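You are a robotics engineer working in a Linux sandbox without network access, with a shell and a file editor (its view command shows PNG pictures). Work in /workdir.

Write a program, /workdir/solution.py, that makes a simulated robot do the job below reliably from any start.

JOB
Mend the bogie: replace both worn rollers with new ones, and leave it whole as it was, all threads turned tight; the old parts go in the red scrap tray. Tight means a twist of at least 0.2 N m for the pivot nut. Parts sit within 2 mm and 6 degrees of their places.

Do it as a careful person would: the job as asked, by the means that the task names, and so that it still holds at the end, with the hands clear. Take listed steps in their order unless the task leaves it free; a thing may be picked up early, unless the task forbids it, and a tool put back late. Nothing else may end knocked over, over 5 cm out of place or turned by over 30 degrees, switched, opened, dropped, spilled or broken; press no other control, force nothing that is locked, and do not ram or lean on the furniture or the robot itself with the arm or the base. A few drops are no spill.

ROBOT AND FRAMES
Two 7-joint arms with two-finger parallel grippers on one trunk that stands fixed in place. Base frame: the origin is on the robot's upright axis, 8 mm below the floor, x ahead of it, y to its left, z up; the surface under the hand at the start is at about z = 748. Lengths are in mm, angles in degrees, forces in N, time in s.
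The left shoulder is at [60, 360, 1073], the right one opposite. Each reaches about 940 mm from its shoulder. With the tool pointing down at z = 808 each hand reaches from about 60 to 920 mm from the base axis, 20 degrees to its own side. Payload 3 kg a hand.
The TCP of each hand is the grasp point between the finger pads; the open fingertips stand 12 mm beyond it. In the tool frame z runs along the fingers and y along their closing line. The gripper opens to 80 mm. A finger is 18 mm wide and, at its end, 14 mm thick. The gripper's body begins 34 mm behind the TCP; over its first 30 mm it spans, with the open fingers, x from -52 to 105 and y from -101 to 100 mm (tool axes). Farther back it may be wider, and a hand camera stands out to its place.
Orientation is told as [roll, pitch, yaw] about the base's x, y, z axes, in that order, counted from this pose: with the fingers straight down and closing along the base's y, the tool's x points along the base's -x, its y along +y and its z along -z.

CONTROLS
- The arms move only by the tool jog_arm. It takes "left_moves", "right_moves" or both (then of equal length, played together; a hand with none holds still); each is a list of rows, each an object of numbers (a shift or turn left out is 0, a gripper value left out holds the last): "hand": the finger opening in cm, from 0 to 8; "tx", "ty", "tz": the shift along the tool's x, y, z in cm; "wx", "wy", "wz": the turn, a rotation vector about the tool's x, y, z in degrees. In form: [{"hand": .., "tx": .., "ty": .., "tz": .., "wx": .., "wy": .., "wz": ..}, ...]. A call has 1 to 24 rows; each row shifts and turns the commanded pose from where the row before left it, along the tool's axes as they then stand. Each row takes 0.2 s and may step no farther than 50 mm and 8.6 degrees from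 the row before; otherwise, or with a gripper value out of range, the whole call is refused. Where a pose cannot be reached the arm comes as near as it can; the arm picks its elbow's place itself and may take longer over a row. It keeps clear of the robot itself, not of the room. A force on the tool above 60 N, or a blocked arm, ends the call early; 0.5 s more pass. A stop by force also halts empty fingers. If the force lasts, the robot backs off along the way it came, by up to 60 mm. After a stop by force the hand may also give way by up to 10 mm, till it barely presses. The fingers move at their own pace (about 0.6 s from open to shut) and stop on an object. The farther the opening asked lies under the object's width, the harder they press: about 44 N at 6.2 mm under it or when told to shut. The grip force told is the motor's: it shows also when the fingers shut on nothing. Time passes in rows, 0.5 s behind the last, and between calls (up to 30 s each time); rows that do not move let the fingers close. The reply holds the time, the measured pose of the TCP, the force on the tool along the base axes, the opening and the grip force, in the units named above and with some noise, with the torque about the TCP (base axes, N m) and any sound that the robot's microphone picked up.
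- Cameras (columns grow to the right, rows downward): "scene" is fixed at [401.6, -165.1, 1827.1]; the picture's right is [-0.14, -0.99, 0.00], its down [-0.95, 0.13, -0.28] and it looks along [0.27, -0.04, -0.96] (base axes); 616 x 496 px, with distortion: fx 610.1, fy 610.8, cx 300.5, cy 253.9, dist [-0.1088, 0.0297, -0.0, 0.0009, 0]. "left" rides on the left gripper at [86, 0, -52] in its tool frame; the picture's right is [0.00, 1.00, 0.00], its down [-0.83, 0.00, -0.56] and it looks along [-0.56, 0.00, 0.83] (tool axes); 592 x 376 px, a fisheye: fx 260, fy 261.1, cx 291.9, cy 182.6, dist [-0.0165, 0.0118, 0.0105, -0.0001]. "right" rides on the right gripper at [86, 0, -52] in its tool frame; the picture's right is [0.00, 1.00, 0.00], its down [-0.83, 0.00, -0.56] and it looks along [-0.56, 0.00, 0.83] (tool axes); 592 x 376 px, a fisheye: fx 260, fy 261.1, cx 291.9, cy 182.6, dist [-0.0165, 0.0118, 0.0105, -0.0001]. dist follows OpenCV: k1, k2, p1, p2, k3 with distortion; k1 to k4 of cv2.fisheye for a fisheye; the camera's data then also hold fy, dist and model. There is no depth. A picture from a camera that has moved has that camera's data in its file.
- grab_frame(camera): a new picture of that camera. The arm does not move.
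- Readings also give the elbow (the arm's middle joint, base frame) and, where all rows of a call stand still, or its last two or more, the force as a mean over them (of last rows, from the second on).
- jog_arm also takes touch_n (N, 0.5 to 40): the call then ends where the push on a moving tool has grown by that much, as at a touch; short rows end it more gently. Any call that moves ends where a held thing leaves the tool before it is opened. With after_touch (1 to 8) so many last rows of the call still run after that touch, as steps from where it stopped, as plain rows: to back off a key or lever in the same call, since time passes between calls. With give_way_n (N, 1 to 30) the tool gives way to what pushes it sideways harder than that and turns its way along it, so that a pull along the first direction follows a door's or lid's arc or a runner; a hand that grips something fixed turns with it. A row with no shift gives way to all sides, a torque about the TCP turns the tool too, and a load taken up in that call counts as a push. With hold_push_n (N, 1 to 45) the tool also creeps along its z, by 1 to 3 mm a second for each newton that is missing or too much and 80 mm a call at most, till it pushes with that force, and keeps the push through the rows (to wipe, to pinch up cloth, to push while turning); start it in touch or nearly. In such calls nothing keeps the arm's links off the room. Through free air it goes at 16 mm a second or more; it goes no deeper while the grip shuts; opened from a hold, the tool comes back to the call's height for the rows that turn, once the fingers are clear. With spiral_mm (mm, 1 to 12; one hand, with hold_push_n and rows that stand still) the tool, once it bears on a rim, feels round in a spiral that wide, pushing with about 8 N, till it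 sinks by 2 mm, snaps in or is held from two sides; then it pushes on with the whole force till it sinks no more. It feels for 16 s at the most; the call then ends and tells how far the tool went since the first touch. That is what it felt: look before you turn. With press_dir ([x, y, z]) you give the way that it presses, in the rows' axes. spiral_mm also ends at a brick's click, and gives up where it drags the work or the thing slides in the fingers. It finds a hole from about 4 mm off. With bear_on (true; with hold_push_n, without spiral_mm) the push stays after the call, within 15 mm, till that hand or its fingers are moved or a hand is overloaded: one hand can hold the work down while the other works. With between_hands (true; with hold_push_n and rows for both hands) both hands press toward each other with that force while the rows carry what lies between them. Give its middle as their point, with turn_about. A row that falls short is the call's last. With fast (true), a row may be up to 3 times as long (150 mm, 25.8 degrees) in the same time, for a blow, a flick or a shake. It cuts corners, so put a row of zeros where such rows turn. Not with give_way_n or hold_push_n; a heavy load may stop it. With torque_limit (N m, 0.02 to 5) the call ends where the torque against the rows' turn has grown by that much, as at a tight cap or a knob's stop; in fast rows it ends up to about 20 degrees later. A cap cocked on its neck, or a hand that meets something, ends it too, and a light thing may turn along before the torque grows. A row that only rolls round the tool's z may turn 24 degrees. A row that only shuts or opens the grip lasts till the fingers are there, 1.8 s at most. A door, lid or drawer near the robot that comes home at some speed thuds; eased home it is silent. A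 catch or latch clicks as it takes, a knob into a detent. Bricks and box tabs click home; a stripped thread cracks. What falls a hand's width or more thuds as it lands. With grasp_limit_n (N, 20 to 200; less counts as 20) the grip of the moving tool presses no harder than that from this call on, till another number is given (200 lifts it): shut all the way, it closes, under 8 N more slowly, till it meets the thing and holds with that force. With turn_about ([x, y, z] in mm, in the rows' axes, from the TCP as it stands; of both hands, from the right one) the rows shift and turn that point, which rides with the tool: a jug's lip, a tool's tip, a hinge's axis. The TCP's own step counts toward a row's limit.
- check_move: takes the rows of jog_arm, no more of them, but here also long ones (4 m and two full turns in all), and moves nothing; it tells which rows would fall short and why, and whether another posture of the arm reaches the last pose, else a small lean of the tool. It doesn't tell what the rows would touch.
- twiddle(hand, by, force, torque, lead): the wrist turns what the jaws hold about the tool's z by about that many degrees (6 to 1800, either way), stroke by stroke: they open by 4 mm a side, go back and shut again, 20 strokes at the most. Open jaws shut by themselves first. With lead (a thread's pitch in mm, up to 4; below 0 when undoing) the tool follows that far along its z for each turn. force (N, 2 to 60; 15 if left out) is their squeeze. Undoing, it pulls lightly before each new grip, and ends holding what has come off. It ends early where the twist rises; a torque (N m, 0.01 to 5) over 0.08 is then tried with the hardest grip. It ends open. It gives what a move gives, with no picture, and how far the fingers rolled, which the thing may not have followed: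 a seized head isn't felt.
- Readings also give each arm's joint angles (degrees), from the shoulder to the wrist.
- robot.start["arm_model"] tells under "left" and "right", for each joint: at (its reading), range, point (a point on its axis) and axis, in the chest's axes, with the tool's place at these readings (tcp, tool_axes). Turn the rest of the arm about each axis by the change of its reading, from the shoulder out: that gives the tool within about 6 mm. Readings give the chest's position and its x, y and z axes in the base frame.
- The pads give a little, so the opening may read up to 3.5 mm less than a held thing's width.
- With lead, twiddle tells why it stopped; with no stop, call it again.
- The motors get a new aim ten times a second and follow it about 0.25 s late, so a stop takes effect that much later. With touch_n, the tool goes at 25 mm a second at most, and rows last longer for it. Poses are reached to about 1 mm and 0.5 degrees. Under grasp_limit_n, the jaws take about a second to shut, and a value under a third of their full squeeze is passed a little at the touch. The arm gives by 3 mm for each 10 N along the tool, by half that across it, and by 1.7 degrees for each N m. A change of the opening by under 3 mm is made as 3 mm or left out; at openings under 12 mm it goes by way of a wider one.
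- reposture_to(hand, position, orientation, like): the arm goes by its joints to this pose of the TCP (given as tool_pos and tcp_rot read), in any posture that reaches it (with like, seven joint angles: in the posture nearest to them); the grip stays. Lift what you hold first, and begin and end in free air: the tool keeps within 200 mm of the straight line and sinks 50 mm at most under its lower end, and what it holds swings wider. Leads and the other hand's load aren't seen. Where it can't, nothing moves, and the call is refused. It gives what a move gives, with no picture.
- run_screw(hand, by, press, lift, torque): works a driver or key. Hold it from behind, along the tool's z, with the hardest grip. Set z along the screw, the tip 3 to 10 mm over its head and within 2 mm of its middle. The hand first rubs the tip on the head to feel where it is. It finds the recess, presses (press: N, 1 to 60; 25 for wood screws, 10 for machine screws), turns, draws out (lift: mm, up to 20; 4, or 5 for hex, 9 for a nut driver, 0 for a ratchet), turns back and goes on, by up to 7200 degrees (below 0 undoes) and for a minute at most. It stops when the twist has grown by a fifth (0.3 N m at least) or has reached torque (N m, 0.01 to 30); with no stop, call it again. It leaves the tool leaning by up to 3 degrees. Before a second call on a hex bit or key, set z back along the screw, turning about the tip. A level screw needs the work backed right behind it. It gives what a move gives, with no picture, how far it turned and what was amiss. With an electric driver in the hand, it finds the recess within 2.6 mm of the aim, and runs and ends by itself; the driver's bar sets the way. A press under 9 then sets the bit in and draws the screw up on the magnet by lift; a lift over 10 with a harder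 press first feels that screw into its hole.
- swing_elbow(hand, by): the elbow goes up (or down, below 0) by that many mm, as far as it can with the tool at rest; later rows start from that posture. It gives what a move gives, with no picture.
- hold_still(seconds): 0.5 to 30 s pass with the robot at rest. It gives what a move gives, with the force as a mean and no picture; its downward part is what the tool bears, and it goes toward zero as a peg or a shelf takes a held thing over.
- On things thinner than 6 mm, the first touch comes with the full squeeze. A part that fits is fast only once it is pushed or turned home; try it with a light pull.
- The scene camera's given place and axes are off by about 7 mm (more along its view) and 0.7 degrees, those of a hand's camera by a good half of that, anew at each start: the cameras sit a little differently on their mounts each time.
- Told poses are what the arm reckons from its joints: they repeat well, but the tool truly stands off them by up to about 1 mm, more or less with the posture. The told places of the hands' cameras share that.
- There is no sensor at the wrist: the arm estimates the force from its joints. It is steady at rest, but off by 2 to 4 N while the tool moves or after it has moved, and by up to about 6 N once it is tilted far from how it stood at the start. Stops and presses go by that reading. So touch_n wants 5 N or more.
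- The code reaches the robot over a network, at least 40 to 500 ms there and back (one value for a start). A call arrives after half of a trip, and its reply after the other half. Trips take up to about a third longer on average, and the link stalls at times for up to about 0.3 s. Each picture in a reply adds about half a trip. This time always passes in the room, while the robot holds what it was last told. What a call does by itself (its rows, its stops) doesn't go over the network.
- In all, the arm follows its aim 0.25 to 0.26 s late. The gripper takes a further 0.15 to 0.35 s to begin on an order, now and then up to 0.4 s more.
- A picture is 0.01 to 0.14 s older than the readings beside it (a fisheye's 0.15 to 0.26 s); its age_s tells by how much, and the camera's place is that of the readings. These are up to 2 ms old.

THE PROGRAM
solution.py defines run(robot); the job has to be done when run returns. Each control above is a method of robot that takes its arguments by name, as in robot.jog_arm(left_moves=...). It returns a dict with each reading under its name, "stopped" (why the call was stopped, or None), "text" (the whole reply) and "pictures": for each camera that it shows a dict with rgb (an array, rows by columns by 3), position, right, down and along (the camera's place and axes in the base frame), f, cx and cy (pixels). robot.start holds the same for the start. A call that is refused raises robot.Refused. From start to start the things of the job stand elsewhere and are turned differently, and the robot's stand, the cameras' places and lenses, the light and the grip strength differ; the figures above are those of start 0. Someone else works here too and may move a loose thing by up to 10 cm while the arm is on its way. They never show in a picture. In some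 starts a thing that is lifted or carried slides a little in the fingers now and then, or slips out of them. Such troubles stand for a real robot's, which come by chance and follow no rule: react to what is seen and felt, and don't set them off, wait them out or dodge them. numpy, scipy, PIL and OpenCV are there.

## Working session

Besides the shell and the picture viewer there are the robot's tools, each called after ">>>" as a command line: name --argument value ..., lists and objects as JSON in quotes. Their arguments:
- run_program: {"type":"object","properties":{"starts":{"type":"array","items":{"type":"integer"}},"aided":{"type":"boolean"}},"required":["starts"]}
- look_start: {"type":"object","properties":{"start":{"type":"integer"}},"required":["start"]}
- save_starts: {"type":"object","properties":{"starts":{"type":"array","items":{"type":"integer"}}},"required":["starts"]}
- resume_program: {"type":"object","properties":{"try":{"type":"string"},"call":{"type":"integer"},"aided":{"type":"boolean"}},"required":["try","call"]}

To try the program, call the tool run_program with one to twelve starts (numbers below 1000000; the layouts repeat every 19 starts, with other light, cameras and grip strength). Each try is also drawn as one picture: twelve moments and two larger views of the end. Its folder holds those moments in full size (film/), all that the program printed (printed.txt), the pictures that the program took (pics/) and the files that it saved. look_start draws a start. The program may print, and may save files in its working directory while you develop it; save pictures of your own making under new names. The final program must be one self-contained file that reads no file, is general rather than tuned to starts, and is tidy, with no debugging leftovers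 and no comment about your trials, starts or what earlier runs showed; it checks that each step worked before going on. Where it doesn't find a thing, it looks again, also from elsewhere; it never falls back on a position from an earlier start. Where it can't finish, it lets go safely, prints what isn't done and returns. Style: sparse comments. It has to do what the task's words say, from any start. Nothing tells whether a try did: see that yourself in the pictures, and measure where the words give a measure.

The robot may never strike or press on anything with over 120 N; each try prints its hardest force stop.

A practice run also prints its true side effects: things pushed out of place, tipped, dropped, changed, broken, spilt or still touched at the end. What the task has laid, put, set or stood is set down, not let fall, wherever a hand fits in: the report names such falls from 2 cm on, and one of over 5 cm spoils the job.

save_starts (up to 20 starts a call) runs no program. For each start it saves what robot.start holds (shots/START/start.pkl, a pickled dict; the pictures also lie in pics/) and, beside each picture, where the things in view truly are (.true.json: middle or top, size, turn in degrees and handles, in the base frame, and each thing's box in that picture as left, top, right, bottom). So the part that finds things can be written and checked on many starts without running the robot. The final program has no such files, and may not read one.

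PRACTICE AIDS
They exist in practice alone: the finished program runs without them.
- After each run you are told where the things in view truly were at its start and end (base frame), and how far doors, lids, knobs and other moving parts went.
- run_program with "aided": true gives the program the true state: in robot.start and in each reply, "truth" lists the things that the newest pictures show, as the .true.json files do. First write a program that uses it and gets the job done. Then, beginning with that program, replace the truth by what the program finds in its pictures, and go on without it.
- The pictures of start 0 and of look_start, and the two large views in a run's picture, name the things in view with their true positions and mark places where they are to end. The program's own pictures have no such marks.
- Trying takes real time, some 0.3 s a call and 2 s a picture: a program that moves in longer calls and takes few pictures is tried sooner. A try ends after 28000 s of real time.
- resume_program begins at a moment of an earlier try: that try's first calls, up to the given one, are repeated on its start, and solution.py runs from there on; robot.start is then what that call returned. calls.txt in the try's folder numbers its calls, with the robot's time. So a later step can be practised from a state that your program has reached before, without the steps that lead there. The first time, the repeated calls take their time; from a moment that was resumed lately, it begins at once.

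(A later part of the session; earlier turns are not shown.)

View /workdir/v/r.png

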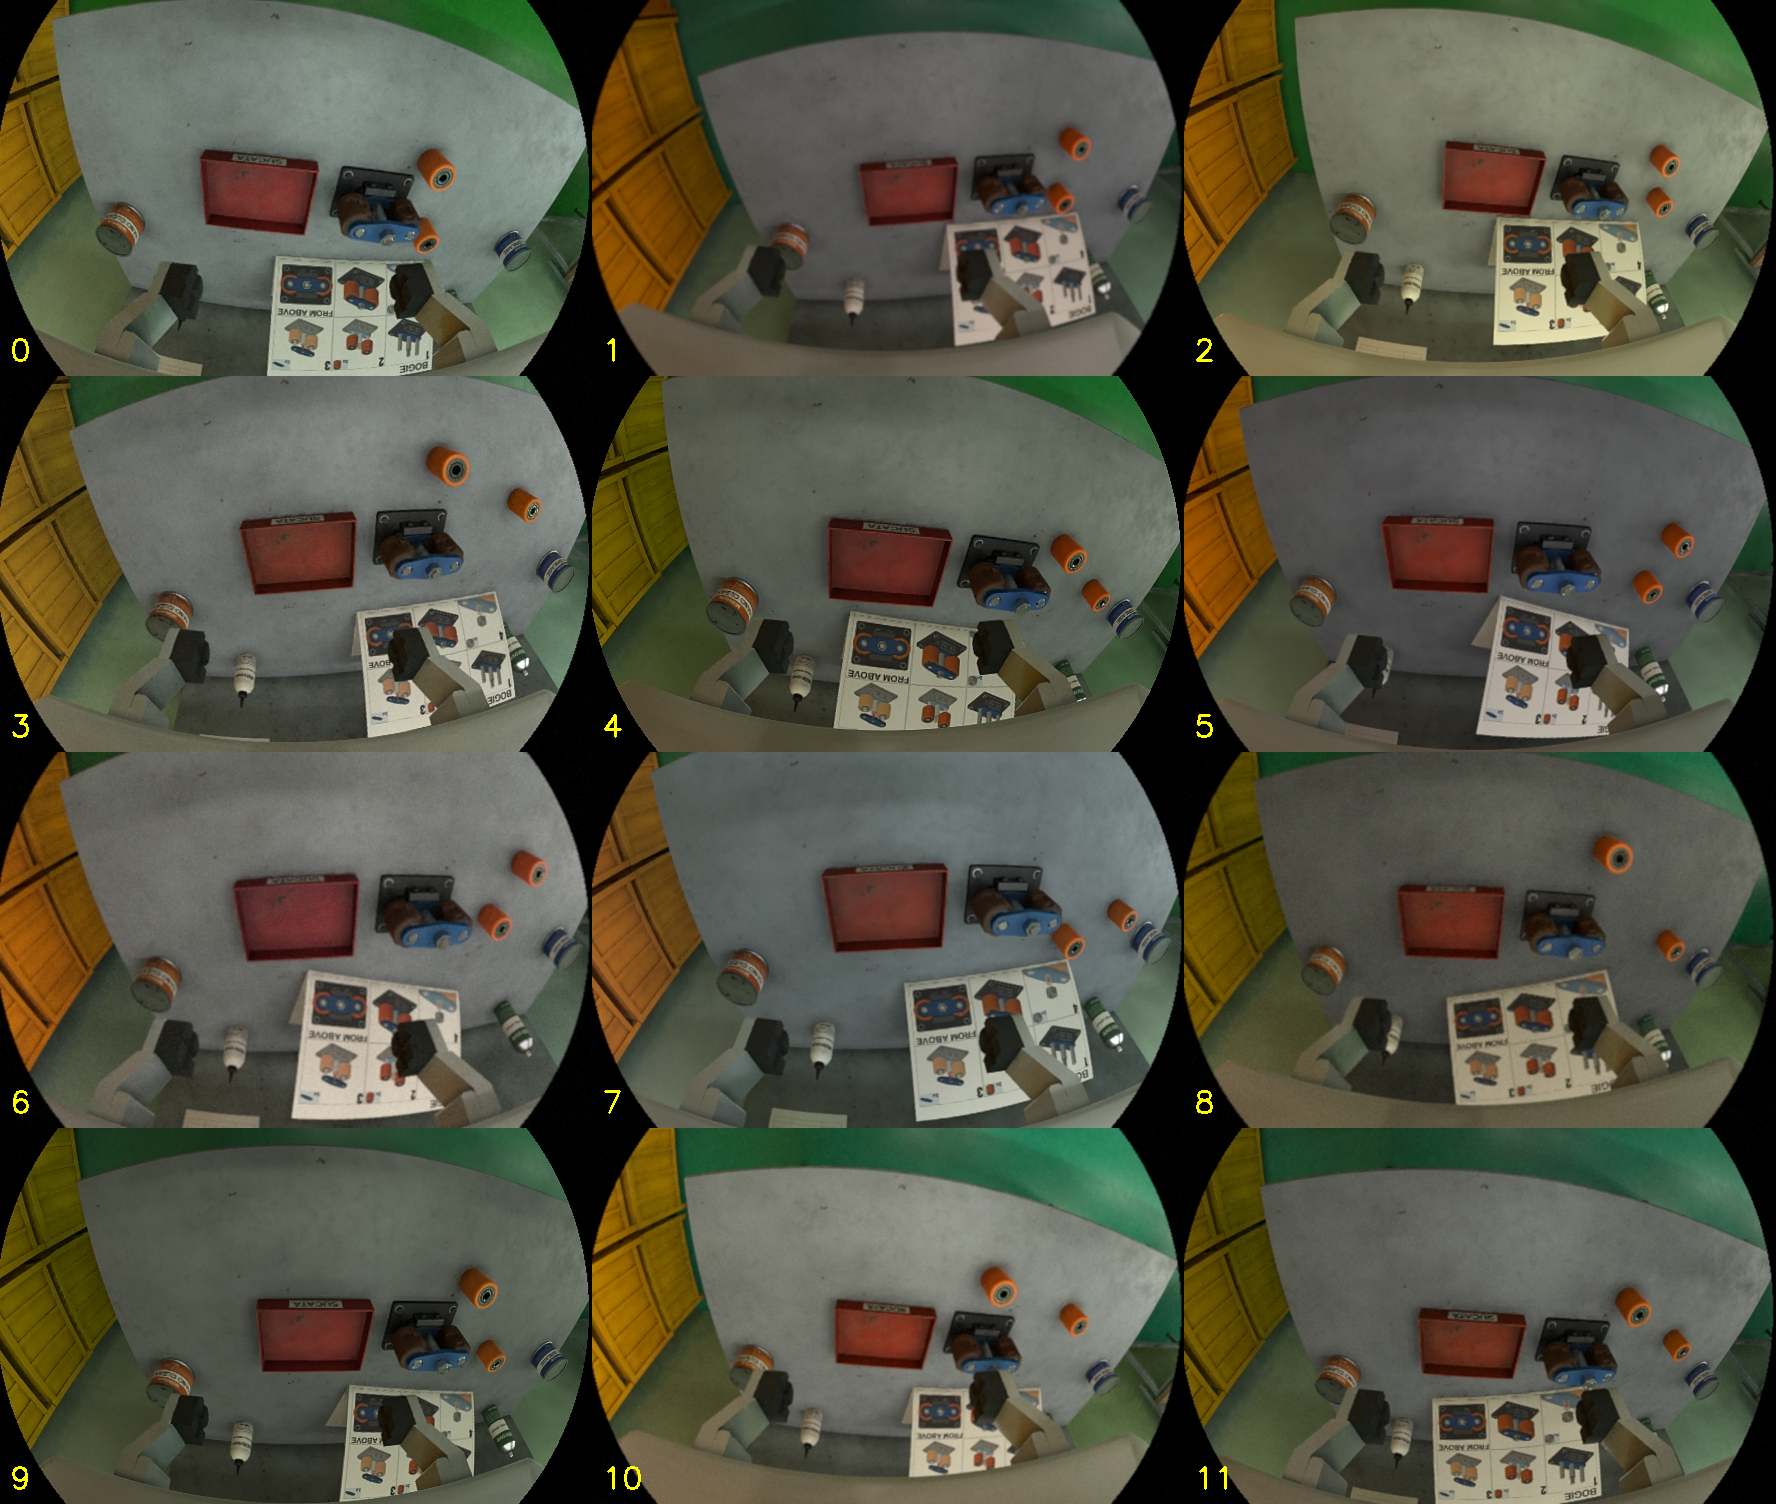

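View /workdir/runs/002_start1/pics/000_scene.png

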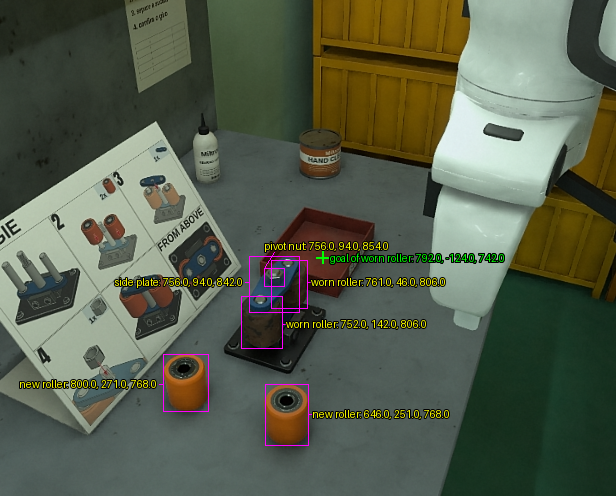

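```bash
cd /workdir; mkdir -p dev; cat > dev/base0.py <<'EOF'
import numpy as np, cv2, pickle
from scipy.spatial.transform import Rotation as Rot
R0=np.diag([-1.,1,-1])
def rot_of(rpy): return Rot.from_euler('xyz',rpy,degrees=True).as_matrix()@R0
def down(yaw,tilt=0): return Rot.from_euler('z',yaw,degrees=True).as_matrix()@Rot.from_euler('y',-tilt,degrees=True).as_matrix()@R0
class B:
    def __init__(s,robot):
        s.r=robot; s.last=robot.start; s.log=[]; s.n=0
    def call(s,name,show=False,**k):
        o=getattr(s.r,name)(**k); s.n+=1
        if 'left_tool_pos' in o: s.last=o
        s.log.append((name,k,{a:b for a,b in o.items() if a not in('scene','left','right')}))
        if show: print('#',s.n,name,{a:b for a,b in k.items() if 'moves' not in a},'\n',o['text'],'\nkeys',[a for a in o if a not in s.r.start], list(o.get('pictures',{})))
        return o
    def pose(s,h): return np.array(s.last[h+'_tool_pos']),rot_of(s.last[h+'_tcp_rot'])
    def rows(s,h,p,R,step=40,ang=8,hand=None):
        p0,Ra=s.pose(h); w=Rot.from_matrix(Ra.T@R).as_rotvec(degrees=True)
        n=int(max(1,np.ceil(np.linalg.norm(p-p0)/step),np.ceil(np.linalg.norm(w)/ang)))
        out=[];Rk=Ra
        for i in range(n):
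            t=Rk.T@(p-p0)/n/10
            d=dict(tx=t[0],ty=t[1],tz=t[2],wx=w[0]/n,wy=w[1]/n,wz=w[2]/n)
            d={a:float(b) for a,b in d.items()}
            if hand is not None: d['hand']=hand/10
            out.append(d); Rk=Rk@Rot.from_rotvec(w/n,degrees=True).as_matrix()
        return out
    def go(s,h,p,R=None,step=40,hand=None,show=False,**k):
        p=np.array(p,float)
        if R is None: R=s.pose(h)[1]
        rows=s.rows(h,p,R,step,hand=hand)
        for i in range(0,len(rows),24):
            o=s.call('jog_arm',show=show,**{h+'_moves':rows[i:i+24]},**k)
            if o['stopped']: break
        s.st(h,'go %s'%np.round(p,1))
        return o
    def st(s,h,tag=''):
        o=s.last
        print(s.n,tag,'t',o['t'],o[h+'_tool_pos'],o[h+'_tcp_rot'],'F',o[h+'_force'],'M',o[h+'_ft_torque'],'w',o[h+'_gripper_width'],o[h+'_gripper_force'],'q',o[h+'_joint angles'],'STOP '+str(o['stopped']) if o['stopped'] else '')
    def grip(s,h,w,**k):
        o=s.call('jog_arm',**{h+'_moves':[{'hand':w/10}]},**k); s.st(h,'grip %s'%w); return o
    def pic(s,c):
        o=s.call('grab_frame',camera=c); return o
    def save(s): pickle.dump(s.log,open('log.pkl','wb'))
def thing(o,name): return [t for t in o['truth'] if t['name']==name]
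EOF
cat > dev/e1.py <<'EOF'
def run(robot):
    b=B(robot); h='right'
    print(type(robot.start['truth']), str(robot.start['truth'])[:300])
    nut=np.array(thing(robot.start,'pivot nut')[0]['centre']); yaw=thing(robot.start,'pivot nut')[0]['yaw']
    b.go(h,nut+[0,0,150],down(0),show=True)
    o=b.call('grab_frame',show=True,camera=h)
    b.go(h,nut+[0,0,150],down(0))
    b.go(h,nut+[60,0,60],down(0)); b.pic(h)
    b.go(h,nut+[0,0,50],down(-7)); b.pic(h)
    b.go(h,nut+[0,0,50],down(60)); b.pic(h)
    b.go(h,nut+[0,0,50],down(-60)); b.pic(h)
    b.go(h,nut+[0,0,50],down(yaw+90+30),hand=45)
    b.go(h,nut+[0,0,7],down(yaw+90+30),step=20); b.pic(h)
    o=b.call('jog_arm',show=True,right_moves=[{'hand':0}],grasp_limit_n=30)
    b.pic(h)
    o=b.call('twiddle',show=True,hand=h,by=-720,force=40,lead=-2)
    print(thing(b.pic(h),'pivot nut'))
    b.save()
EOF
cat dev/base0.py dev/e1.py > solution.py
```

```text
(no output)
```

>>> run_program --starts '[0]' --aided true

```text
start 0: the program ran to its end; ended at 73 s after 18 calls; force stops 0; side effects: none; picture: runs/003_start0/film.png
truly, at the start (base frame, mm): side plate middle [740.0, -228.0, 852.0], turned -97.0 degrees; new roller middle [660.0, -120.0, 778.0], turned -164.0 degrees; new roller middle [831.0, -90.0, 778.0], turned -111.0 degrees; pivot nut middle [740.0, -228.0, 865.0], turned -97.0 degrees; worn roller middle [745.0, -181.0, 816.0], turned -97.0 degrees; worn roller middle [734.0, -276.0, 816.0], turned -97.0 degrees; red scrap tray top [728.0, -449.0, 752.0], turned -97.0 degrees; red steel tray middle [728.0, -449.0, 766.0], turned -97.0 degrees
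truly, at the end (base frame, mm): side plate middle [740.0, -228.0, 852.0], turned -97.0 degrees; new roller middle [660.0, -120.0, 778.0], turned -164.0 degrees; new roller middle [831.0, -90.0, 778.0], turned -111.0 degrees; pivot nut middle [740.0, -228.0, 869.0], turned -97.0 degrees; worn roller middle [745.0, -181.0, 816.0], turned -97.0 degrees; worn roller middle [734.0, -276.0, 816.0], turned -97.0 degrees; red scrap tray top [728.0, -449.0, 752.0], turned -97.0 degrees; red steel tray middle [728.0, -449.0, 766.0], turned -97.0 degrees; wheel leaflet middle [1033.0, -223.0, 881.0], turned -97.0 degrees
6, 915.5] [0.4, 0.1, -60.3] F [-1.2, 1.6, 0.6] M [-0.15, -0.12, 0.03] w 80.2 0.2 q [15.3, 34.6, -5.2, 92.4, 4.0, 52.8, 68.9] 
12 go [ 740. -228.  915.] t 15.8 [740.3, -227.0, 915.7] [-0.1, 0.2, 23.1] F [0.3, -1.0, 1.1] M [0.09, -0.03, 0.09] w 44.8 0.1 q [3.7, 35.2, 8.9, 91.6, -6.5, 53.9, -8.3] 
13 go [ 740. -228.  872.] t 17.1 [739.8, -228.6, 871.8] [-0.1, 0.2, 22.9] F [-0.3, -0.8, 1.7] M [-0.03, -0.03, 0.23] w 44.8 0.0 q [3.9, 38.8, 8.3, 92.5, -7.1, 49.4, -7.8] 
# 15 jog_arm {'grasp_limit_n': 30} 
 t: 19.5
left_tool_pos: [334.4, 26.7, 1163.5]
left_tcp_rot: [0.0, 0.0, 0.0]
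left_force: [0.0, 1.8, -2.4]
left_mean force: [0.0, 1.87, -2.36]
left_ft_torque: [-0.27, -0.22, 0.02]
left_gripper_width: 80.2
left_gripper_force: 0.0
left_joint angles: [40.1, -23.4, 8.9, 128.9, 3.7, 74.3, 47.2]
left_elbow: [13.0, 382.9, 1394.8]
right_tool_pos: [739.7, -228.3, 872.0]
right_tcp_rot: [-0.1, 0.2, 22.9]
right_force: [0.2, -1.6, 1.0]
right_mean force: [-0.61, -1.04, 1.37]
right_ft_torque: [0.07, 0.07, 0.15]
right_gripper_width: 24.7
right_gripper_force: 26.4
right_joint angles: [3.9, 38.7, 8.4, 92.6, -7.0, 49.3, -7.9]
right_elbow: [320.0, -330.0, 1267.9]
right joints allow a turn about the tool's z of: [150.0, -220.0]
chest position: [-0.0, 0.2, 1073.0]
chest axes: [[1.0, 0.0, 0.0], [0.0, 1.0, 0.0], [0.0, 0.0, 1.0]] 
keys ['left_mean force', 'right_mean force', "right joints allow a turn about the tool's z of"] []
# 17 twiddle {'hand': 'right', 'by': -720, 'force': 40, 'lead': -2} 
 t: 72.3
left_tool_pos: [334.4, 26.7, 1163.5]
left_tcp_rot: [0.0, 0.0, 0.0]
left_force: [-0.3, 1.8, -2.0]
left_mean force: [-0.33, 1.73, -2.05]
left_ft_torque: [-0.23, -0.24, 0.08]
left_gripper_width: 80.2
left_gripper_force: 0.0
left_joint angles: [40.1, -23.4, 8.9, 128.9, 3.7, 74.3, 47.2]
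left_elbow: [13.0, 382.9, 1394.8]
right_tool_pos: [739.7, -228.3, 876.7]
right_tcp_rot: [0.5, -0.4, -157.2]
right_force: [0.9, -0.7, 0.8]
right_mean force: [0.81, -0.77, 0.9]
right_ft_torque: [0.02, 0.01, -0.08]
right_gripper_width: 38.4
right_gripper_force: 0.1
right_joint angles: [-18.7, 45.0, 36.8, 91.0, -31.8, 55.1, -174.0]
right_elbow: [331.8, -400.1, 1250.2]
chest position: [-0.0, 0.2, 1073.0]
chest axes: [[1.0, 0.0, 0.0], [0.0, 1.0, 0.0], [0.0, 0.0, 1.0]]
fingers rolled: -720.0
strokes: 5 
keys ['left_mean force', 'right_mean force', 'fingers rolled', 'strokes'] []
[{'name': 'pivot nut', 'centre': [740.0, -228.0, 869.0], 'size': [29.0, 25.0, 15.0], 'yaw': -97.0, 'tilt': 0, 'foot_top_z': [861.0, 876.0]}]
```

```bash
cd /workdir; R=runs/003_start0; ls $R $R/pics; grep -v "^left\|^chest" $R/printed.txt | head -60 | cut -c1-300; cat $R/calls.txt | cut -c1-200
cat > dev/mont.py <<'EOF'
import sys,cv2,numpy as np
out=sys.argv[1]; cols=int(sys.argv[2]); sc=float(sys.argv[3]); fs=sys.argv[4:]
ims=[]
for f in fs:
    im=cv2.imread(f); im=cv2.resize(im,None,fx=sc,fy=sc,interpolation=cv2.INTER_CUBIC if sc>1 else cv2.INTER_AREA)
    cv2.putText(im,f.split('/')[-1][:-4],(5,18),0,0.55,(0,255,255),1); ims.append(im)
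H=max(i.shape[0] for i in ims);W=max(i.shape[1] for i in ims)
ims=[np.pad(i,((0,H-i.shape[0]),(0,W-i.shape[1]),(0,0))) for i in ims]
while len(ims)%cols: ims.append(ims[0]*0)
cv2.imwrite(out,np.vstack([np.hstack(ims[k:k+cols]) for k in range(0,len(ims),cols)]))
EOF
python3 dev/mont.py v/a.png 3 1 $(ls $R/pics/*_right.png | tail -n +2)
```

```text
runs/003_start0:
calls.txt
film
film.png
log.pkl
pics
printed.txt
solution.py

runs/003_start0/pics:
000_left.json
000_left.png
000_right.json
000_right.png
000_scene.json
000_scene.png
002_right.json
002_right.png
005_right.json
005_right.png
008_right.json
008_right.png
010_right.json
010_right.png
013_right.json
013_right.png
016_right.json
016_right.png
019_right.json
019_right.png
022_right.json
022_right.png
<class 'list'> [{'name': 'side plate', 'centre': [740.0, -228.0, 852.0], 'size': [130.0, 46.0, 10.0], 'yaw': -97.0, 'tilt': 0, 'foot_top_z': [847.0, 857.0]}, {'name': 'new roller', 'centre': [660.0, -120.0, 778.0], 'size': [58.0, 58.0, 60.0], 'yaw': -164.0, 'tilt': 0, 'foot_top_z': [748.0, 808.0]}, 
# 1 jog_arm {} 
 t: 2.0
right_tool_pos: [740.7, -227.6, 1015.1]
right_tcp_rot: [-0.1, 0.2, 0.0]
right_force: [-0.5, 0.4, 0.5]
right_ft_torque: [-0.11, -0.05, -0.07]
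right_gripper_width: 80.2
right_gripper_force: 0.1
right_joint angles: [5.9, 28.8, 6.4, 86.5, -3.4, 65.1, 13.0]
right_elbow: [282.1, -327.9, 1311.1]
right joints allow a turn about the tool's z of: [110.0, -240.0]
keys ["right joints allow a turn about the tool's z of"] []
1 go [ 740. -228. 1015.] t 2.0 [740.7, -227.6, 1015.1] [-0.1, 0.2, 0.0] F [-0.5, 0.4, 0.5] M [-0.11, -0.05, -0.07] w 80.2 0.1 q [5.9, 28.8, 6.4, 86.5, -3.4, 65.1, 13.0] 
# 2 grab_frame {'camera': 'right'} 
 taken 
keys ['taken'] ['right']
3 go [ 740. -228. 1015.] t 3.1 [739.0, -227.7, 1014.7] [0.0, 0.0, 0.0] F [0.6, 0.9, 0.1] M [-0.08, 0.08, 0.0] w 80.2 0.1 q [5.8, 28.3, 6.4, 87.3, -3.3, 64.6, 12.9] 
4 go [ 800. -228.  925.] t 4.5 [800.3, -227.9, 924.8] [0.0, -0.1, 0.1] F [1.7, 0.5, 0.1] M [-0.15, 0.24, 0.09] w 80.2 0.1 q [6.5, 46.0, 5.4, 71.3, -4.3, 62.8, 12.1] 
6 go [ 740. -228.  915.] t 6.0 [740.1, -228.7, 915.3] [0.1, -0.4, -7.1] F [0.2, 0.4, 0.8] M [0.04, 0.0, 0.18] w 80.2 0.0 q [7.2, 34.6, 4.4, 92.4, -3.2, 52.7, 20.0] 
8 go [ 740. -228.  915.] t 8.7 [740.3, -227.7, 915.5] [0.4, 0.4, 60.3] F [-1.0, 1.3, 1.2] M [-0.18, -0.05, 0.03] w 80.2 0.1 q [-2.1, 36.1, 16.0, 91.1, -11.5, 55.0, -42.7] 
10 go [ 740. -228.  915.] t 12.8 [739.9, -227.6, 915.5] [0.4, 0.1, -60.3] F [-1.2, 1.6, 0.6] M [-0.15, -0.12, 0.03] w 80.2 0.2 q [15.3, 34.6, -5.2, 92.4, 4.0, 52.8, 68.9] 
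12 go [ 740. -228.  915.] t 15.8 [740.3, -227.0, 915.7] [-0.1, 0.2, 23.1] F [0.3, -1.0, 1.1] M [0.09, -0.03, 0.09] w 44.8 0.1 q [3.7, 35.2, 8.9, 91.6, -6.5, 53.9, -8.3] 
13 go [ 740. -228.  872.] t 17.1 [739.8, -228.6, 871.8] [-0.1, 0.2, 22.9] F [-0.3, -0.8, 1.7] M [-0.03, -0.03, 0.23] w 44.8 0.0 q [3.9, 38.8, 8.3, 92.5, -7.1, 49.4, -7.8] 
# 15 jog_arm {'grasp_limit_n': 30} 
 t: 19.5
right_tool_pos: [739.7, -228.3, 872.0]
right_tcp_rot: [-0.1, 0.2, 22.9]
right_force: [0.2, -1.6, 1.0]
right_mean force: [-0.61, -1.04, 1.37]
right_ft_torque: [0.07, 0.07, 0.15]
right_gripper_width: 24.7
right_gripper_force: 26.4
right_joint angles: [3.9, 38.7, 8.4, 92.6, -7.0, 49.3, -7.9]
right_elbow: [320.0, -330.0, 1267.9]
right joints allow a turn about the tool's z of: [150.0, -220.0]
keys ['left_mean force', 'right_mean force', "right joints allow a turn about the tool's z of"] []
# 17 twiddle {'hand': 'right', 'by': -720, 'force': 40, 'lead': -2} 
 t: 72.3
right_tool_pos: [739.7, -228.3, 876.7]
right_tcp_rot: [0.5, -0.4, -157.2]
right_force: [0.9, -0.7, 0.8]
right_mean force: [0.81, -0.77, 0.9]
right_ft_torque: [0.02, 0.01, -0.08]
right_gripper_width: 38.4
right_gripper_force: 0.1
right_joint angles: [-18.7, 45.0, 36.8, 91.0, -31.8, 55.1, -174.0]
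right_elbow: [331.8, -400.1, 1250.2]
fingers rolled: -720.0
strokes: 5 
keys ['left_mean force', 'right_mean force', 'fingers rolled', 'strokes'] []
[{'name': 'pivot nut', 'centre': [740.0, -228.0, 869.0], 'size': [29.0, 25.0, 15.0], 'yaw': -97.0, 'tilt': 0, 'foot_top_z': [861.0, 876.0]}]
1 2.0 s jog_arm
2 2.2 s grab_frame
3 3.1 s jog_arm
4 4.5 s jog_arm
5 4.7 s grab_frame
6 6.0 s jog_arm
7 6.1 s grab_frame
8 8.7 s jog_arm
9 8.8 s grab_frame
10 12.8 s jog_arm
11 12.9 s grab_frame
12 15.8 s jog_arm
13 17.1 s jog_arm
14 17.2 s grab_frame
15 19.5 s jog_arm
16 19.7 s grab_frame
17 72.3 s twiddle
18 72.5 s grab_frame
```

View /workdir/v/a.png

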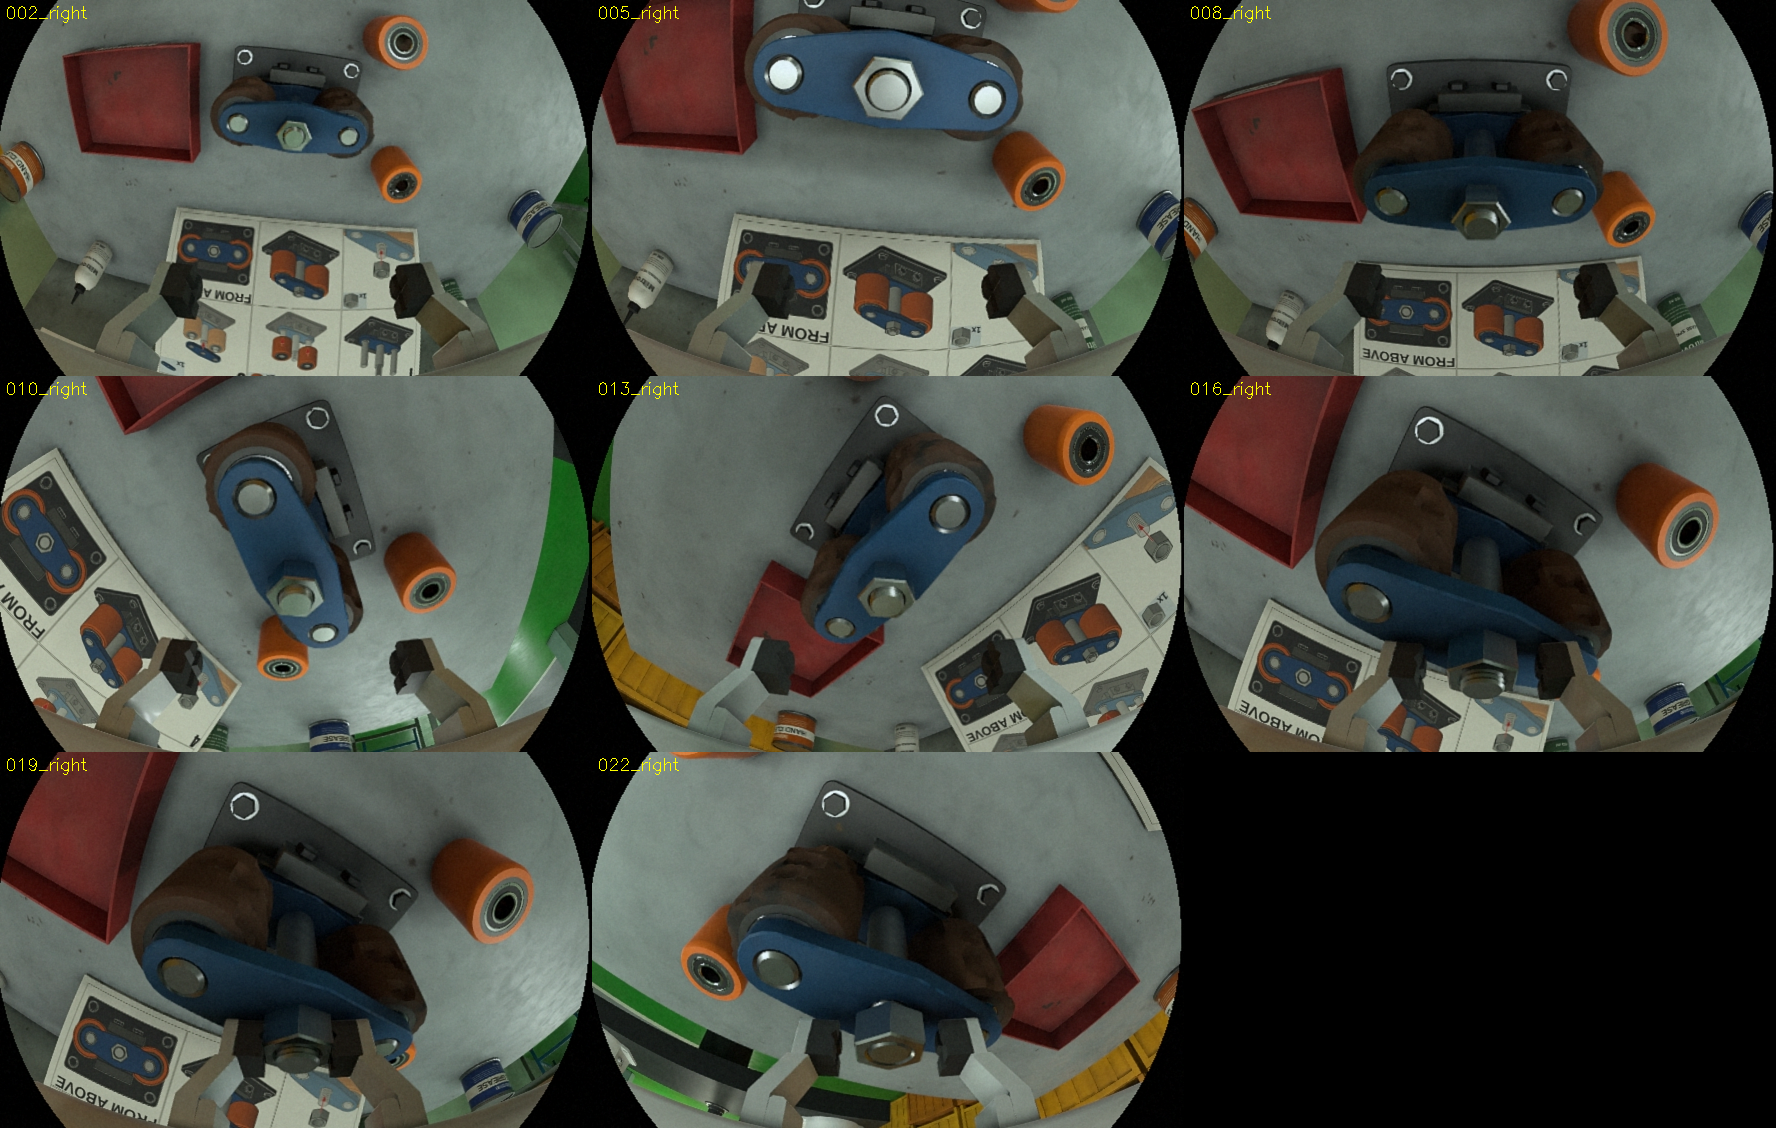

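```bash
cd /workdir; cat >> dev/base0.py <<'EOF'
def brief(o):
    print('   ->',{k:v for k,v in o.items() if not k.startswith(('left','right','chest','scene','text','pictures','truth','arm_model'))})
def tr(o,*names):
    for t in o['truth']:
        if t['name'] in names: print('   truth',t['name'],t['centre'],t['yaw'],t['tilt'])
EOF
cat > dev/e2.py <<'EOF'
def run(robot):
    b=B(robot); h='right'
    b.last=b.call('hold_still',seconds=0.5)
    for i in range(3):
        o=b.call('twiddle',hand=h,by=-1800,force=40,lead=-2); brief(o); b.st(h)
        tr(b.pic(h),'pivot nut')
        if o[h+'_gripper_width']<30: break
    p,R=b.pose(h)
    b.go(h,p+[0,0,15],R,step=10); tr(b.pic(h),'pivot nut')
    b.go(h,p+[0,0,60],down(-7)); tr(b.pic(h),'pivot nut')
    b.go(h,p+[60,0,40],down(-7)); tr(b.pic(h),'pivot nut')
    b.go(h,[570,-260,930],down(0))
    b.go(h,[570,-260,775],down(0))
    o=b.go(h,[570,-260,750],down(0),step=3,touch_n=6); brief(o)
    b.grip(h,50); tr(b.pic(h),'pivot nut')
    b.go(h,[570,-260,930],down(0))
    b.save()
EOF
cat dev/base0.py dev/e2.py > solution.py
```

```text
(no output)
```

>>> resume_program --try "runs/003_start0" --call 18 --aided true

```text
start 0: the program ran to its end; ended at 224 s after 20 calls; force stops 0; side effects: lr nut on the floor; picture: runs/004_start0/film.png
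truly, at the start (base frame, mm): side plate middle [740.0, -228.0, 852.0], turned -97.0 degrees; new roller middle [660.0, -120.0, 778.0], turned -164.0 degrees; new roller middle [831.0, -90.0, 778.0], turned -111.0 degrees; pivot nut middle [740.0, -228.0, 865.0], turned -97.0 degrees; worn roller middle [745.0, -181.0, 816.0], turned -97.0 degrees; worn roller middle [734.0, -276.0, 816.0], turned -97.0 degrees; red scrap tray top [728.0, -449.0, 752.0], turned -97.0 degrees; red steel tray middle [728.0, -449.0, 766.0], turned -97.0 degrees
truly, at the end (base frame, mm): side plate middle [740.0, -228.0, 852.0], turned -97.0 degrees; new roller middle [660.0, -120.0, 778.0], turned -164.0 degrees; new roller middle [831.0, -90.0, 778.0], turned -111.0 degrees; worn roller middle [745.0, -181.0, 816.0], turned -97.0 degrees; worn roller middle [734.0, -276.0, 816.0], turned -97.0 degrees; red scrap tray top [728.0, -449.0, 752.0], turned -97.0 degrees; red steel tray middle [728.0, -449.0, 766.0], turned -97.0 degrees; wheel leaflet middle [1033.0, -223.0, 881.0], turned -97.0 degrees
   -> {'stopped': None, 't': 150.3, 'fingers rolled': -920.0, 'strokes': 6}
2  t 150.3 [739.4, -228.5, 882.2] [0.4, -0.3, -136.3] F [1.1, 0.3, 1.6] M [0.02, 0.14, 0.12] w 38.4 0.1 q [-20.4, 45.2, 38.9, 91.1, -33.3, 55.7, -194.1] 
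   truth pivot nut [740.0, -228.0, 874.0] 104.0 0
   -> {'stopped': 'it has come off its thread and is still held', 't': 196.0, 'fingers rolled': -540.0, 'strokes': 4}
4  t 196.0 [739.5, -228.1, 890.7] [0.2, 0.1, -136.1] F [1.4, 0.9, -0.3] M [0.03, 0.15, -0.11] w 24.3 43.7 q [-20.7, 44.4, 39.3, 91.4, -32.4, 55.9, -194.8] STOP it has come off its thread and is still held
   truth pivot nut [739.0, -228.0, 881.0] -76.0 0
6 go [ 739.5 -228.1  905.7] t 197.3 [739.2, -228.0, 906.4] [0.2, 0.1, -136.1] F [-0.1, -0.2, -0.5] M [0.14, -0.01, -0.17] w 24.7 27.3 q [-21.2, 43.0, 40.0, 91.3, -31.6, 57.3, -195.2] 
   truth pivot nut [739.0, -228.0, 897.0] -76.0 0
8 go [ 739.5 -228.1  950.7] t 200.1 [739.5, -228.5, 916.4] [0.2, -0.1, -105.8] F [0.1, -0.3, -0.4] M [0.03, -0.03, 0.03] w 24.7 27.0 q [-41.0, 91.4, 97.6, 86.9, -92.0, 97.5, -208.5] 
   truth pivot nut [739.0, -228.0, 907.0] -46.0 1
10 go [ 799.5 -228.1  930.7] t 201.9 [739.2, -229.5, 916.5] [0.2, -0.1, -105.8] F [0.4, -0.3, -0.2] M [0.02, 0.07, 0.02] w 24.7 26.8 q [-41.2, 91.4, 97.5, 87.0, -92.0, 97.4, -208.6] 
   truth pivot nut [739.0, -229.0, 907.0] -46.0 1
12 go [ 570. -260.  930.] t 203.0 [739.2, -229.5, 916.5] [0.2, -0.1, -105.8] F [0.2, -0.2, -0.3] M [0.03, 0.05, 0.03] w 24.7 27.5 q [-41.2, 91.4, 97.5, 87.0, -92.0, 97.4, -208.6] 
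13 go [ 570. -260.  775.] t 203.8 [739.2, -229.5, 916.4] [0.2, -0.1, -105.8] F [0.4, -0.6, -0.1] M [0.06, 0.07, 0.03] w 24.7 26.9 q [-41.2, 91.4, 97.5, 87.0, -92.0, 97.4, -208.6] 
17 go [ 570. -260.  750.] t 221.7 [717.8, -241.9, 892.2] [1.6, -0.6, -103.0] F [1.2, 2.0, 1.6] M [-0.21, 0.13, 0.15] w 24.7 27.2 q [-46.9, 89.6, 92.8, 95.0, -91.1, 92.5, -208.9] 
   -> {'stopped': None, 't': 221.7}
18 grip 50 t 223.0 [717.7, -241.8, 892.2] [2.1, -0.6, -103.0] F [0.9, 1.5, 1.8] M [-0.15, 0.12, 0.13] w 49.8 0.1 q [-47.1, 89.5, 92.7, 95.5, -91.4, 92.1, -208.7] 
   truth pivot nut [398.0, -222.0, 727.0] 101.0 114
20 go [ 570. -260.  930.] t 224.1 [717.7, -241.8, 892.2] [2.1, -0.6, -103.0] F [0.8, 1.6, 1.9] M [-0.15, 0.1, 0.14] w 49.8 0.2 q [-47.1, 89.5, 92.7, 95.5, -91.4, 92.1, -208.7]
```

```bash
cd /workdir; R=$(ls -d runs/* | tail -1); cat $R/printed.txt | cut -c1-330;  python3 dev/mont.py v/a.png 3 1 $(ls $R/pics/*_right.png | tail -n 6)
```

```text
   -> {'stopped': None, 't': 150.3, 'fingers rolled': -920.0, 'strokes': 6}
2  t 150.3 [739.4, -228.5, 882.2] [0.4, -0.3, -136.3] F [1.1, 0.3, 1.6] M [0.02, 0.14, 0.12] w 38.4 0.1 q [-20.4, 45.2, 38.9, 91.1, -33.3, 55.7, -194.1] 
   truth pivot nut [740.0, -228.0, 874.0] 104.0 0
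   -> {'stopped': 'it has come off its thread and is still held', 't': 196.0, 'fingers rolled': -540.0, 'strokes': 4}
4  t 196.0 [739.5, -228.1, 890.7] [0.2, 0.1, -136.1] F [1.4, 0.9, -0.3] M [0.03, 0.15, -0.11] w 24.3 43.7 q [-20.7, 44.4, 39.3, 91.4, -32.4, 55.9, -194.8] STOP it has come off its thread and is still held
   truth pivot nut [739.0, -228.0, 881.0] -76.0 0
6 go [ 739.5 -228.1  905.7] t 197.3 [739.2, -228.0, 906.4] [0.2, 0.1, -136.1] F [-0.1, -0.2, -0.5] M [0.14, -0.01, -0.17] w 24.7 27.3 q [-21.2, 43.0, 40.0, 91.3, -31.6, 57.3, -195.2] 
   truth pivot nut [739.0, -228.0, 897.0] -76.0 0
8 go [ 739.5 -228.1  950.7] t 200.1 [739.5, -228.5, 916.4] [0.2, -0.1, -105.8] F [0.1, -0.3, -0.4] M [0.03, -0.03, 0.03] w 24.7 27.0 q [-41.0, 91.4, 97.6, 86.9, -92.0, 97.5, -208.5] 
   truth pivot nut [739.0, -228.0, 907.0] -46.0 1
10 go [ 799.5 -228.1  930.7] t 201.9 [739.2, -229.5, 916.5] [0.2, -0.1, -105.8] F [0.4, -0.3, -0.2] M [0.02, 0.07, 0.02] w 24.7 26.8 q [-41.2, 91.4, 97.5, 87.0, -92.0, 97.4, -208.6] 
   truth pivot nut [739.0, -229.0, 907.0] -46.0 1
12 go [ 570. -260.  930.] t 203.0 [739.2, -229.5, 916.5] [0.2, -0.1, -105.8] F [0.2, -0.2, -0.3] M [0.03, 0.05, 0.03] w 24.7 27.5 q [-41.2, 91.4, 97.5, 87.0, -92.0, 97.4, -208.6] 
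13 go [ 570. -260.  775.] t 203.8 [739.2, -229.5, 916.4] [0.2, -0.1, -105.8] F [0.4, -0.6, -0.1] M [0.06, 0.07, 0.03] w 24.7 26.9 q [-41.2, 91.4, 97.5, 87.0, -92.0, 97.4, -208.6] 
17 go [ 570. -260.  750.] t 221.7 [717.8, -241.9, 892.2] [1.6, -0.6, -103.0] F [1.2, 2.0, 1.6] M [-0.21, 0.13, 0.15] w 24.7 27.2 q [-46.9, 89.6, 92.8, 95.0, -91.1, 92.5, -208.9] 
   -> {'stopped': None, 't': 221.7}
18 grip 50 t 223.0 [717.7, -241.8, 892.2] [2.1, -0.6, -103.0] F [0.9, 1.5, 1.8] M [-0.15, 0.12, 0.13] w 49.8 0.1 q [-47.1, 89.5, 92.7, 95.5, -91.4, 92.1, -208.7] 
   truth pivot nut [398.0, -222.0, 727.0] 101.0 114
20 go [ 570. -260.  930.] t 224.1 [717.7, -241.8, 892.2] [2.1, -0.6, -103.0] F [0.8, 1.6, 1.9] M [-0.15, 0.1, 0.14] w 49.8 0.2 q [-47.1, 89.5, 92.7, 95.5, -91.4, 92.1, -208.7] 
```

```bash
cd /workdir; cat runs/004_start0/calls.txt | sed -n 17,28p; cat > dev/base1.py <<'EOF'
import numpy as np, cv2, pickle
from scipy.spatial.transform import Rotation as Rot
R0=np.diag([-1.,1,-1])
def rz(a): return Rot.from_euler('z',a,degrees=True).as_matrix()
def rot_of(rpy): return Rot.from_euler('xyz',rpy,degrees=True).as_matrix()@R0
def down(yaw,tilt=0): return rz(yaw)@Rot.from_euler('y',-tilt,degrees=True).as_matrix()@R0
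def wrap(a,m=360): return (a+m/2)%m-m/2
def yaw_of(R): return np.degrees(np.arctan2(-R[0,1],R[1,1]))
class B:
    def __init__(s,robot):
        s.r=robot; s.last=robot.start; s.log=[]; s.n=0
    def call(s,name,**k):
        o=getattr(s.r,name)(**k); s.n+=1
        s.last={**s.last,**o}
        s.log.append((name,k,{a:b for a,b in o.items() if a not in('scene','left','right')}))
        return o
    def pose(s,h): return np.array(s.last[h+'_tool_pos']),rot_of(s.last[h+'_tcp_rot'])
    def rows(s,h,p,R,step=40,ang=8,hand=None):
        p0,Ra=s.pose(h); side=1 if h=='left' else -1
        y0=yaw_of(Ra); y1=yaw_of(R); q7=s.last[h+'_joint angles'][6]
        dy=wrap(y1-y0); dy=min([dy,dy-360,dy+360],key=lambda d:abs(q7+side*d+45))
        w=Rot.from_matrix((rz(-y0)@Ra).T@rz(-y1)@R).as_rotvec(degrees=True)
        n=int(max(1,np.ceil(np.linalg.norm(p-p0)/step),np.ceil((np.linalg.norm(w)+abs(dy))/ang)))
        out=[];Rk=Ra
        for i in range(1,n+1):
            Rn=rz(dy*i/n)@Ra@Rot.from_rotvec(w*i/n,degrees=True).as_matrix()
            t=Rk.T@(p-p0)/n/10; v=Rot.from_matrix(Rk.T@Rn).as_rotvec(degrees=True)
            d=dict(zip(['tx','ty','tz','wx','wy','wz'],map(float,[*t,*v])))
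            if hand is not None: d['hand']=hand/10
            out.append(d); Rk=Rn
        return out
    def go(s,h,p,R=None,step=40,hand=None,chk=True,**k):
        p=np.array(p,float)
        if R is None: R=s.pose(h)[1]
        rows=s.rows(h,p,R,step,hand=hand)
        for i in range(0,len(rows),24):
            o=s.call('jog_arm',**{h+'_moves':rows[i:i+24]},**k)
            if o['stopped']: break
        s.st(h,'go %s'%np.round(p,1))
        if chk and not o['stopped'] and not k and np.linalg.norm(s.pose(h)[0]-p)>5: s.save(); raise RuntimeError('short')
        return o
    def st(s,h,tag=''):
        o=s.last
        print(s.n,tag,'t',o['t'],o[h+'_tool_pos'],o[h+'_tcp_rot'],'F',o[h+'_force'],'M',o[h+'_ft_torque'],'w',o[h+'_gripper_width'],o[h+'_gripper_force'],'q',[round(x) for x in o[h+'_joint angles']],'STOP '+str(o['stopped']) if o['stopped'] else '')
    def grip(s,h,w,**k):
        o=s.call('jog_arm',**{h+'_moves':[{'hand':w/10}]},**k); s.st(h,'grip %s'%w); return o
    def pic(s,c):
        o=s.call('grab_frame',camera=c); return o
    def save(s): pickle.dump(s.log,open('log.pkl','wb'))
def thing(o,name): return [t for t in o['truth'] if t['name']==name]
def brief(o):
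    print('   ->',{k:v for k,v in o.items() if not k.startswith(('left_','right_','chest','scene','text','pictures','truth','arm_model')) and k not in('left','right')})
def tr(o,*names):
    for t in o['truth']:
        if t['name'] in names: print('   truth',t['name'],t['centre'],t['yaw'],t['tilt'])
EOF
cat > dev/e3.py <<'EOF'
def run(robot):
    b=B(robot); h='right'; T=748
    b.call('hold_still',seconds=0.5)
    C=np.array([740,-228,0.]); u=rz(-7)@[0,1,0]
    b.go(h,[740,-228,930],down(0)); tr(b.pic(h),'pivot nut')
    b.go(h,[570,-200,930],down(0))
    b.go(h,[570,-200,780],down(0))
    o=b.go(h,[570,-200,750],down(0),step=3,touch_n=6); brief(o)
    b.grip(h,50); tr(b.pic(h),'pivot nut')
    b.go(h,[570,-200,830],down(0)); b.pic(h)
    b.go(h,[650,-200,830],down(0)); b.pic(h)
    b.go(h,[650,-200,930],down(0))
    b.go(h,[820,-228,900],down(-7),hand=80); b.pic(h)
    for i in range(3): b.call('jog_arm',right_moves=[{'tx':0}]); b.st(h,'zero')
    for i in range(4): b.call('jog_arm',right_moves=[{'tx':0.05}]); b.st(h,'tx .5')
    for i in range(4): b.call('jog_arm',right_moves=[{'tx':-0.05}]); b.st(h,'tx -.5')
    b.go(h,[740,-228,910],down(83)); b.pic(h)
    b.go(h,[740,-228,857],down(83),step=20); b.pic(h)
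    b.grip(h,0,grasp_limit_n=200); b.pic(h)
    b.go(h,[740,-228,900],down(83),step=8); tr(b.pic(h),'side plate')
    b.go(h,[740,-228,930],down(83))
    b.go(h,[570,-330,930],down(83))
    b.go(h,[570,-330,780],down(83))
    o=b.go(h,[570,-330,745],step=3,touch_n=6); brief(o); tr(b.pic(h),'side plate')
    b.grip(h,80); tr(b.pic(h),'side plate')
    b.go(h,[570,-330,830]); b.pic(h)
    b.go(h,[570,-330,930])
    b.go(h,[820,-228,920],down(-7)); b.pic(h)
    for s,dst in ((-1,[725,-490]),(1,[732,-410])):
        P=C+s*48*u
        b.go(h,P+[0,0,920],down(45,15)); b.pic(h)
        b.go(h,P+[0,0,830],down(45,15),step=20); b.pic(h)
        b.grip(h,0); b.pic(h)
        b.go(h,P+[0,0,930],step=10); tr(b.pic(h),'worn roller')
        b.go(h,dst+[930],down(0,15))
        b.go(h,dst+[815],down(0,15))
        o=b.go(h,dst+[780],step=3,touch_n=6); brief(o)
        b.grip(h,80); tr(b.pic(h),'worn roller')
        b.go(h,dst+[930])
    b.go(h,[820,-228,920],down(-7)); b.pic(h)
    b.go(h,[740,-228,920],down(-7)); b.pic(h)
    b.go(h,[700,-228,870],down(-7,15)); b.pic(h)
    b.save()
EOF
cat dev/base1.py dev/e3.py > solution.py
```

```text
17 72.3 s twiddle
18 72.5 s grab_frame
19 73.7 s hold_still
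20 150.3 s twiddle
21 150.5 s grab_frame
22 196.0 s twiddle
23 196.1 s grab_frame
24 197.3 s jog_arm
25 197.4 s grab_frame
26 200.1 s jog_arm
27 200.2 s grab_frame
28 201.9 s jog_arm
```

>>> resume_program --try "runs/004_start0" --call 24 --aided true

```text
start 0: the program ran to its end; ended at 295 s after 81 calls; force stops 0; side effects: none; picture: runs/005_start0/film.png
truly, at the start (base frame, mm): side plate middle [740.0, -228.0, 852.0], turned -97.0 degrees; new roller middle [660.0, -120.0, 778.0], turned -164.0 degrees; new roller middle [831.0, -90.0, 778.0], turned -111.0 degrees; pivot nut middle [740.0, -228.0, 865.0], turned -97.0 degrees; worn roller middle [745.0, -181.0, 816.0], turned -97.0 degrees; worn roller middle [734.0, -276.0, 816.0], turned -97.0 degrees; red scrap tray top [728.0, -449.0, 752.0], turned -97.0 degrees; red steel tray middle [728.0, -449.0, 766.0], turned -97.0 degrees
truly, at the end (base frame, mm): side plate middle [570.0, -331.0, 753.0], turned -97.0 degrees; new roller middle [660.0, -120.0, 778.0], turned -164.0 degrees; new roller middle [831.0, -90.0, 778.0], turned -111.0 degrees; pivot nut middle [570.0, -201.0, 756.0], turned 60.0 degrees; worn roller middle [731.0, -410.0, 782.0], turned -143.0 degrees; worn roller middle [726.0, -500.0, 782.0], turned -142.0 degrees; red scrap tray top [728.0, -449.0, 752.0], turned -97.0 degrees; red steel tray middle [728.0, -449.0, 766.0], turned -97.0 degrees; wheel leaflet middle [1033.0, -223.0, 881.0], turned -97.0 degrees
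 -179.5, 830.3] [0.1, -15.0, 45.1] F [-0.5, 0.3, 3.0] M [-0.01, 0.01, 0.15] w 79.4 0.1 q [-2, 43, 17, 99, -6, 27, -30] 
66 grip 0 t 277.8 [746.5, -179.4, 830.6] [-0.1, -15.1, 44.7] F [0.2, 1.1, 4.7] M [-0.04, -0.1, 0.08] w 57.8 44.0 q [-2, 43, 17, 99, -6, 27, -30] 
68 go [ 745.8 -180.4  930. ] t 280.7 [744.9, -181.3, 928.6] [0.0, -15.2, 44.6] F [1.1, 0.4, -3.4] M [0.03, 0.05, -0.05] w 57.4 43.9 q [-4, 32, 19, 100, -4, 36, -30] 
   truth worn roller [744.0, -182.0, 914.0] -98.0 0
   truth worn roller [725.0, -490.0, 782.0] -142.0 0
70 go [ 732. -410.  930.] t 283.0 [733.3, -409.8, 929.6] [0.0, -15.0, -0.1] F [1.2, 0.8, -2.7] M [-0.11, 0.21, 0.01] w 57.4 43.8 q [-8, 25, 4, 110, -1, 29, -4] 
71 go [ 732. -410.  815.] t 284.2 [732.3, -409.3, 816.0] [0.1, -15.2, 0.1] F [0.3, 0.9, -2.4] M [-0.11, 0.08, 0.01] w 57.4 44.2 q [-7, 38, 3, 110, -1, 18, -4] 
72 go [ 732. -410.  780.] t 286.8 [733.4, -410.3, 796.7] [0.1, -15.1, 0.1] F [-0.4, 1.3, -2.2] M [-0.16, 0.01, 0.18] w 57.4 43.9 q [-7, 40, 3, 108, -2, 16, -4] STOP stopped in row 9 (right hand): the force on the tool changed by as much as was asked; the commanded pose now lies on the row's line, as far along as the tool got
   -> {'stopped': "stopped in row 9 (right hand): the force on the tool changed by as much as was asked; the commanded pose now lies on the row's line, as far along as the tool got", 't': 286.8, "right joints allow a turn about the tool's z of": [160.0, -240.0], 'stopped in row 9 (right hand)': "the force on the tool changed by as much as was asked; the commanded pose now lies on the row's line, as far along as the tool got"}
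73 grip 80 t 288.1 [732.4, -410.2, 797.1] [0.0, -15.0, 0.1] F [-0.4, 1.7, 1.4] M [-0.17, 0.05, 0.07] w 80.2 0.1 q [-7, 40, 3, 109, -2, 16, -4] 
   truth worn roller [731.0, -410.0, 782.0] -143.0 0
   truth worn roller [726.0, -500.0, 782.0] -142.0 0
75 go [ 732. -410.  930.] t 289.7 [731.1, -410.1, 929.4] [0.1, -15.0, 0.1] F [0.3, 1.4, 1.5] M [-0.17, 0.04, -0.08] w 80.2 0.1 q [-8, 25, 4, 111, -1, 29, -4] 
76 go [ 820. -228.  920.] t 291.6 [820.2, -227.8, 921.3] [0.0, -0.1, -6.7] F [-0.2, 1.6, 0.5] M [-0.26, -0.08, 0.05] w 80.2 0.1 q [8, 51, 3, 62, -3, 66, 18] 
78 go [ 740. -228.  920.] t 293.1 [739.7, -228.1, 918.3] [0.1, -0.2, -7.1] F [0.6, -0.5, 0.7] M [0.09, 0.19, 0.06] w 80.2 0.2 q [8, 34, 4, 92, -2, 53, 20] 
80 go [ 700. -228.  870.] t 294.5 [699.9, -227.7, 870.4] [-0.2, -14.8, -6.8] F [1.0, -0.4, 2.0] M [0.15, 0.14, 0.22] w 80.2 0.1 q [13, 29, -2, 115, -11, 23, 28]
```

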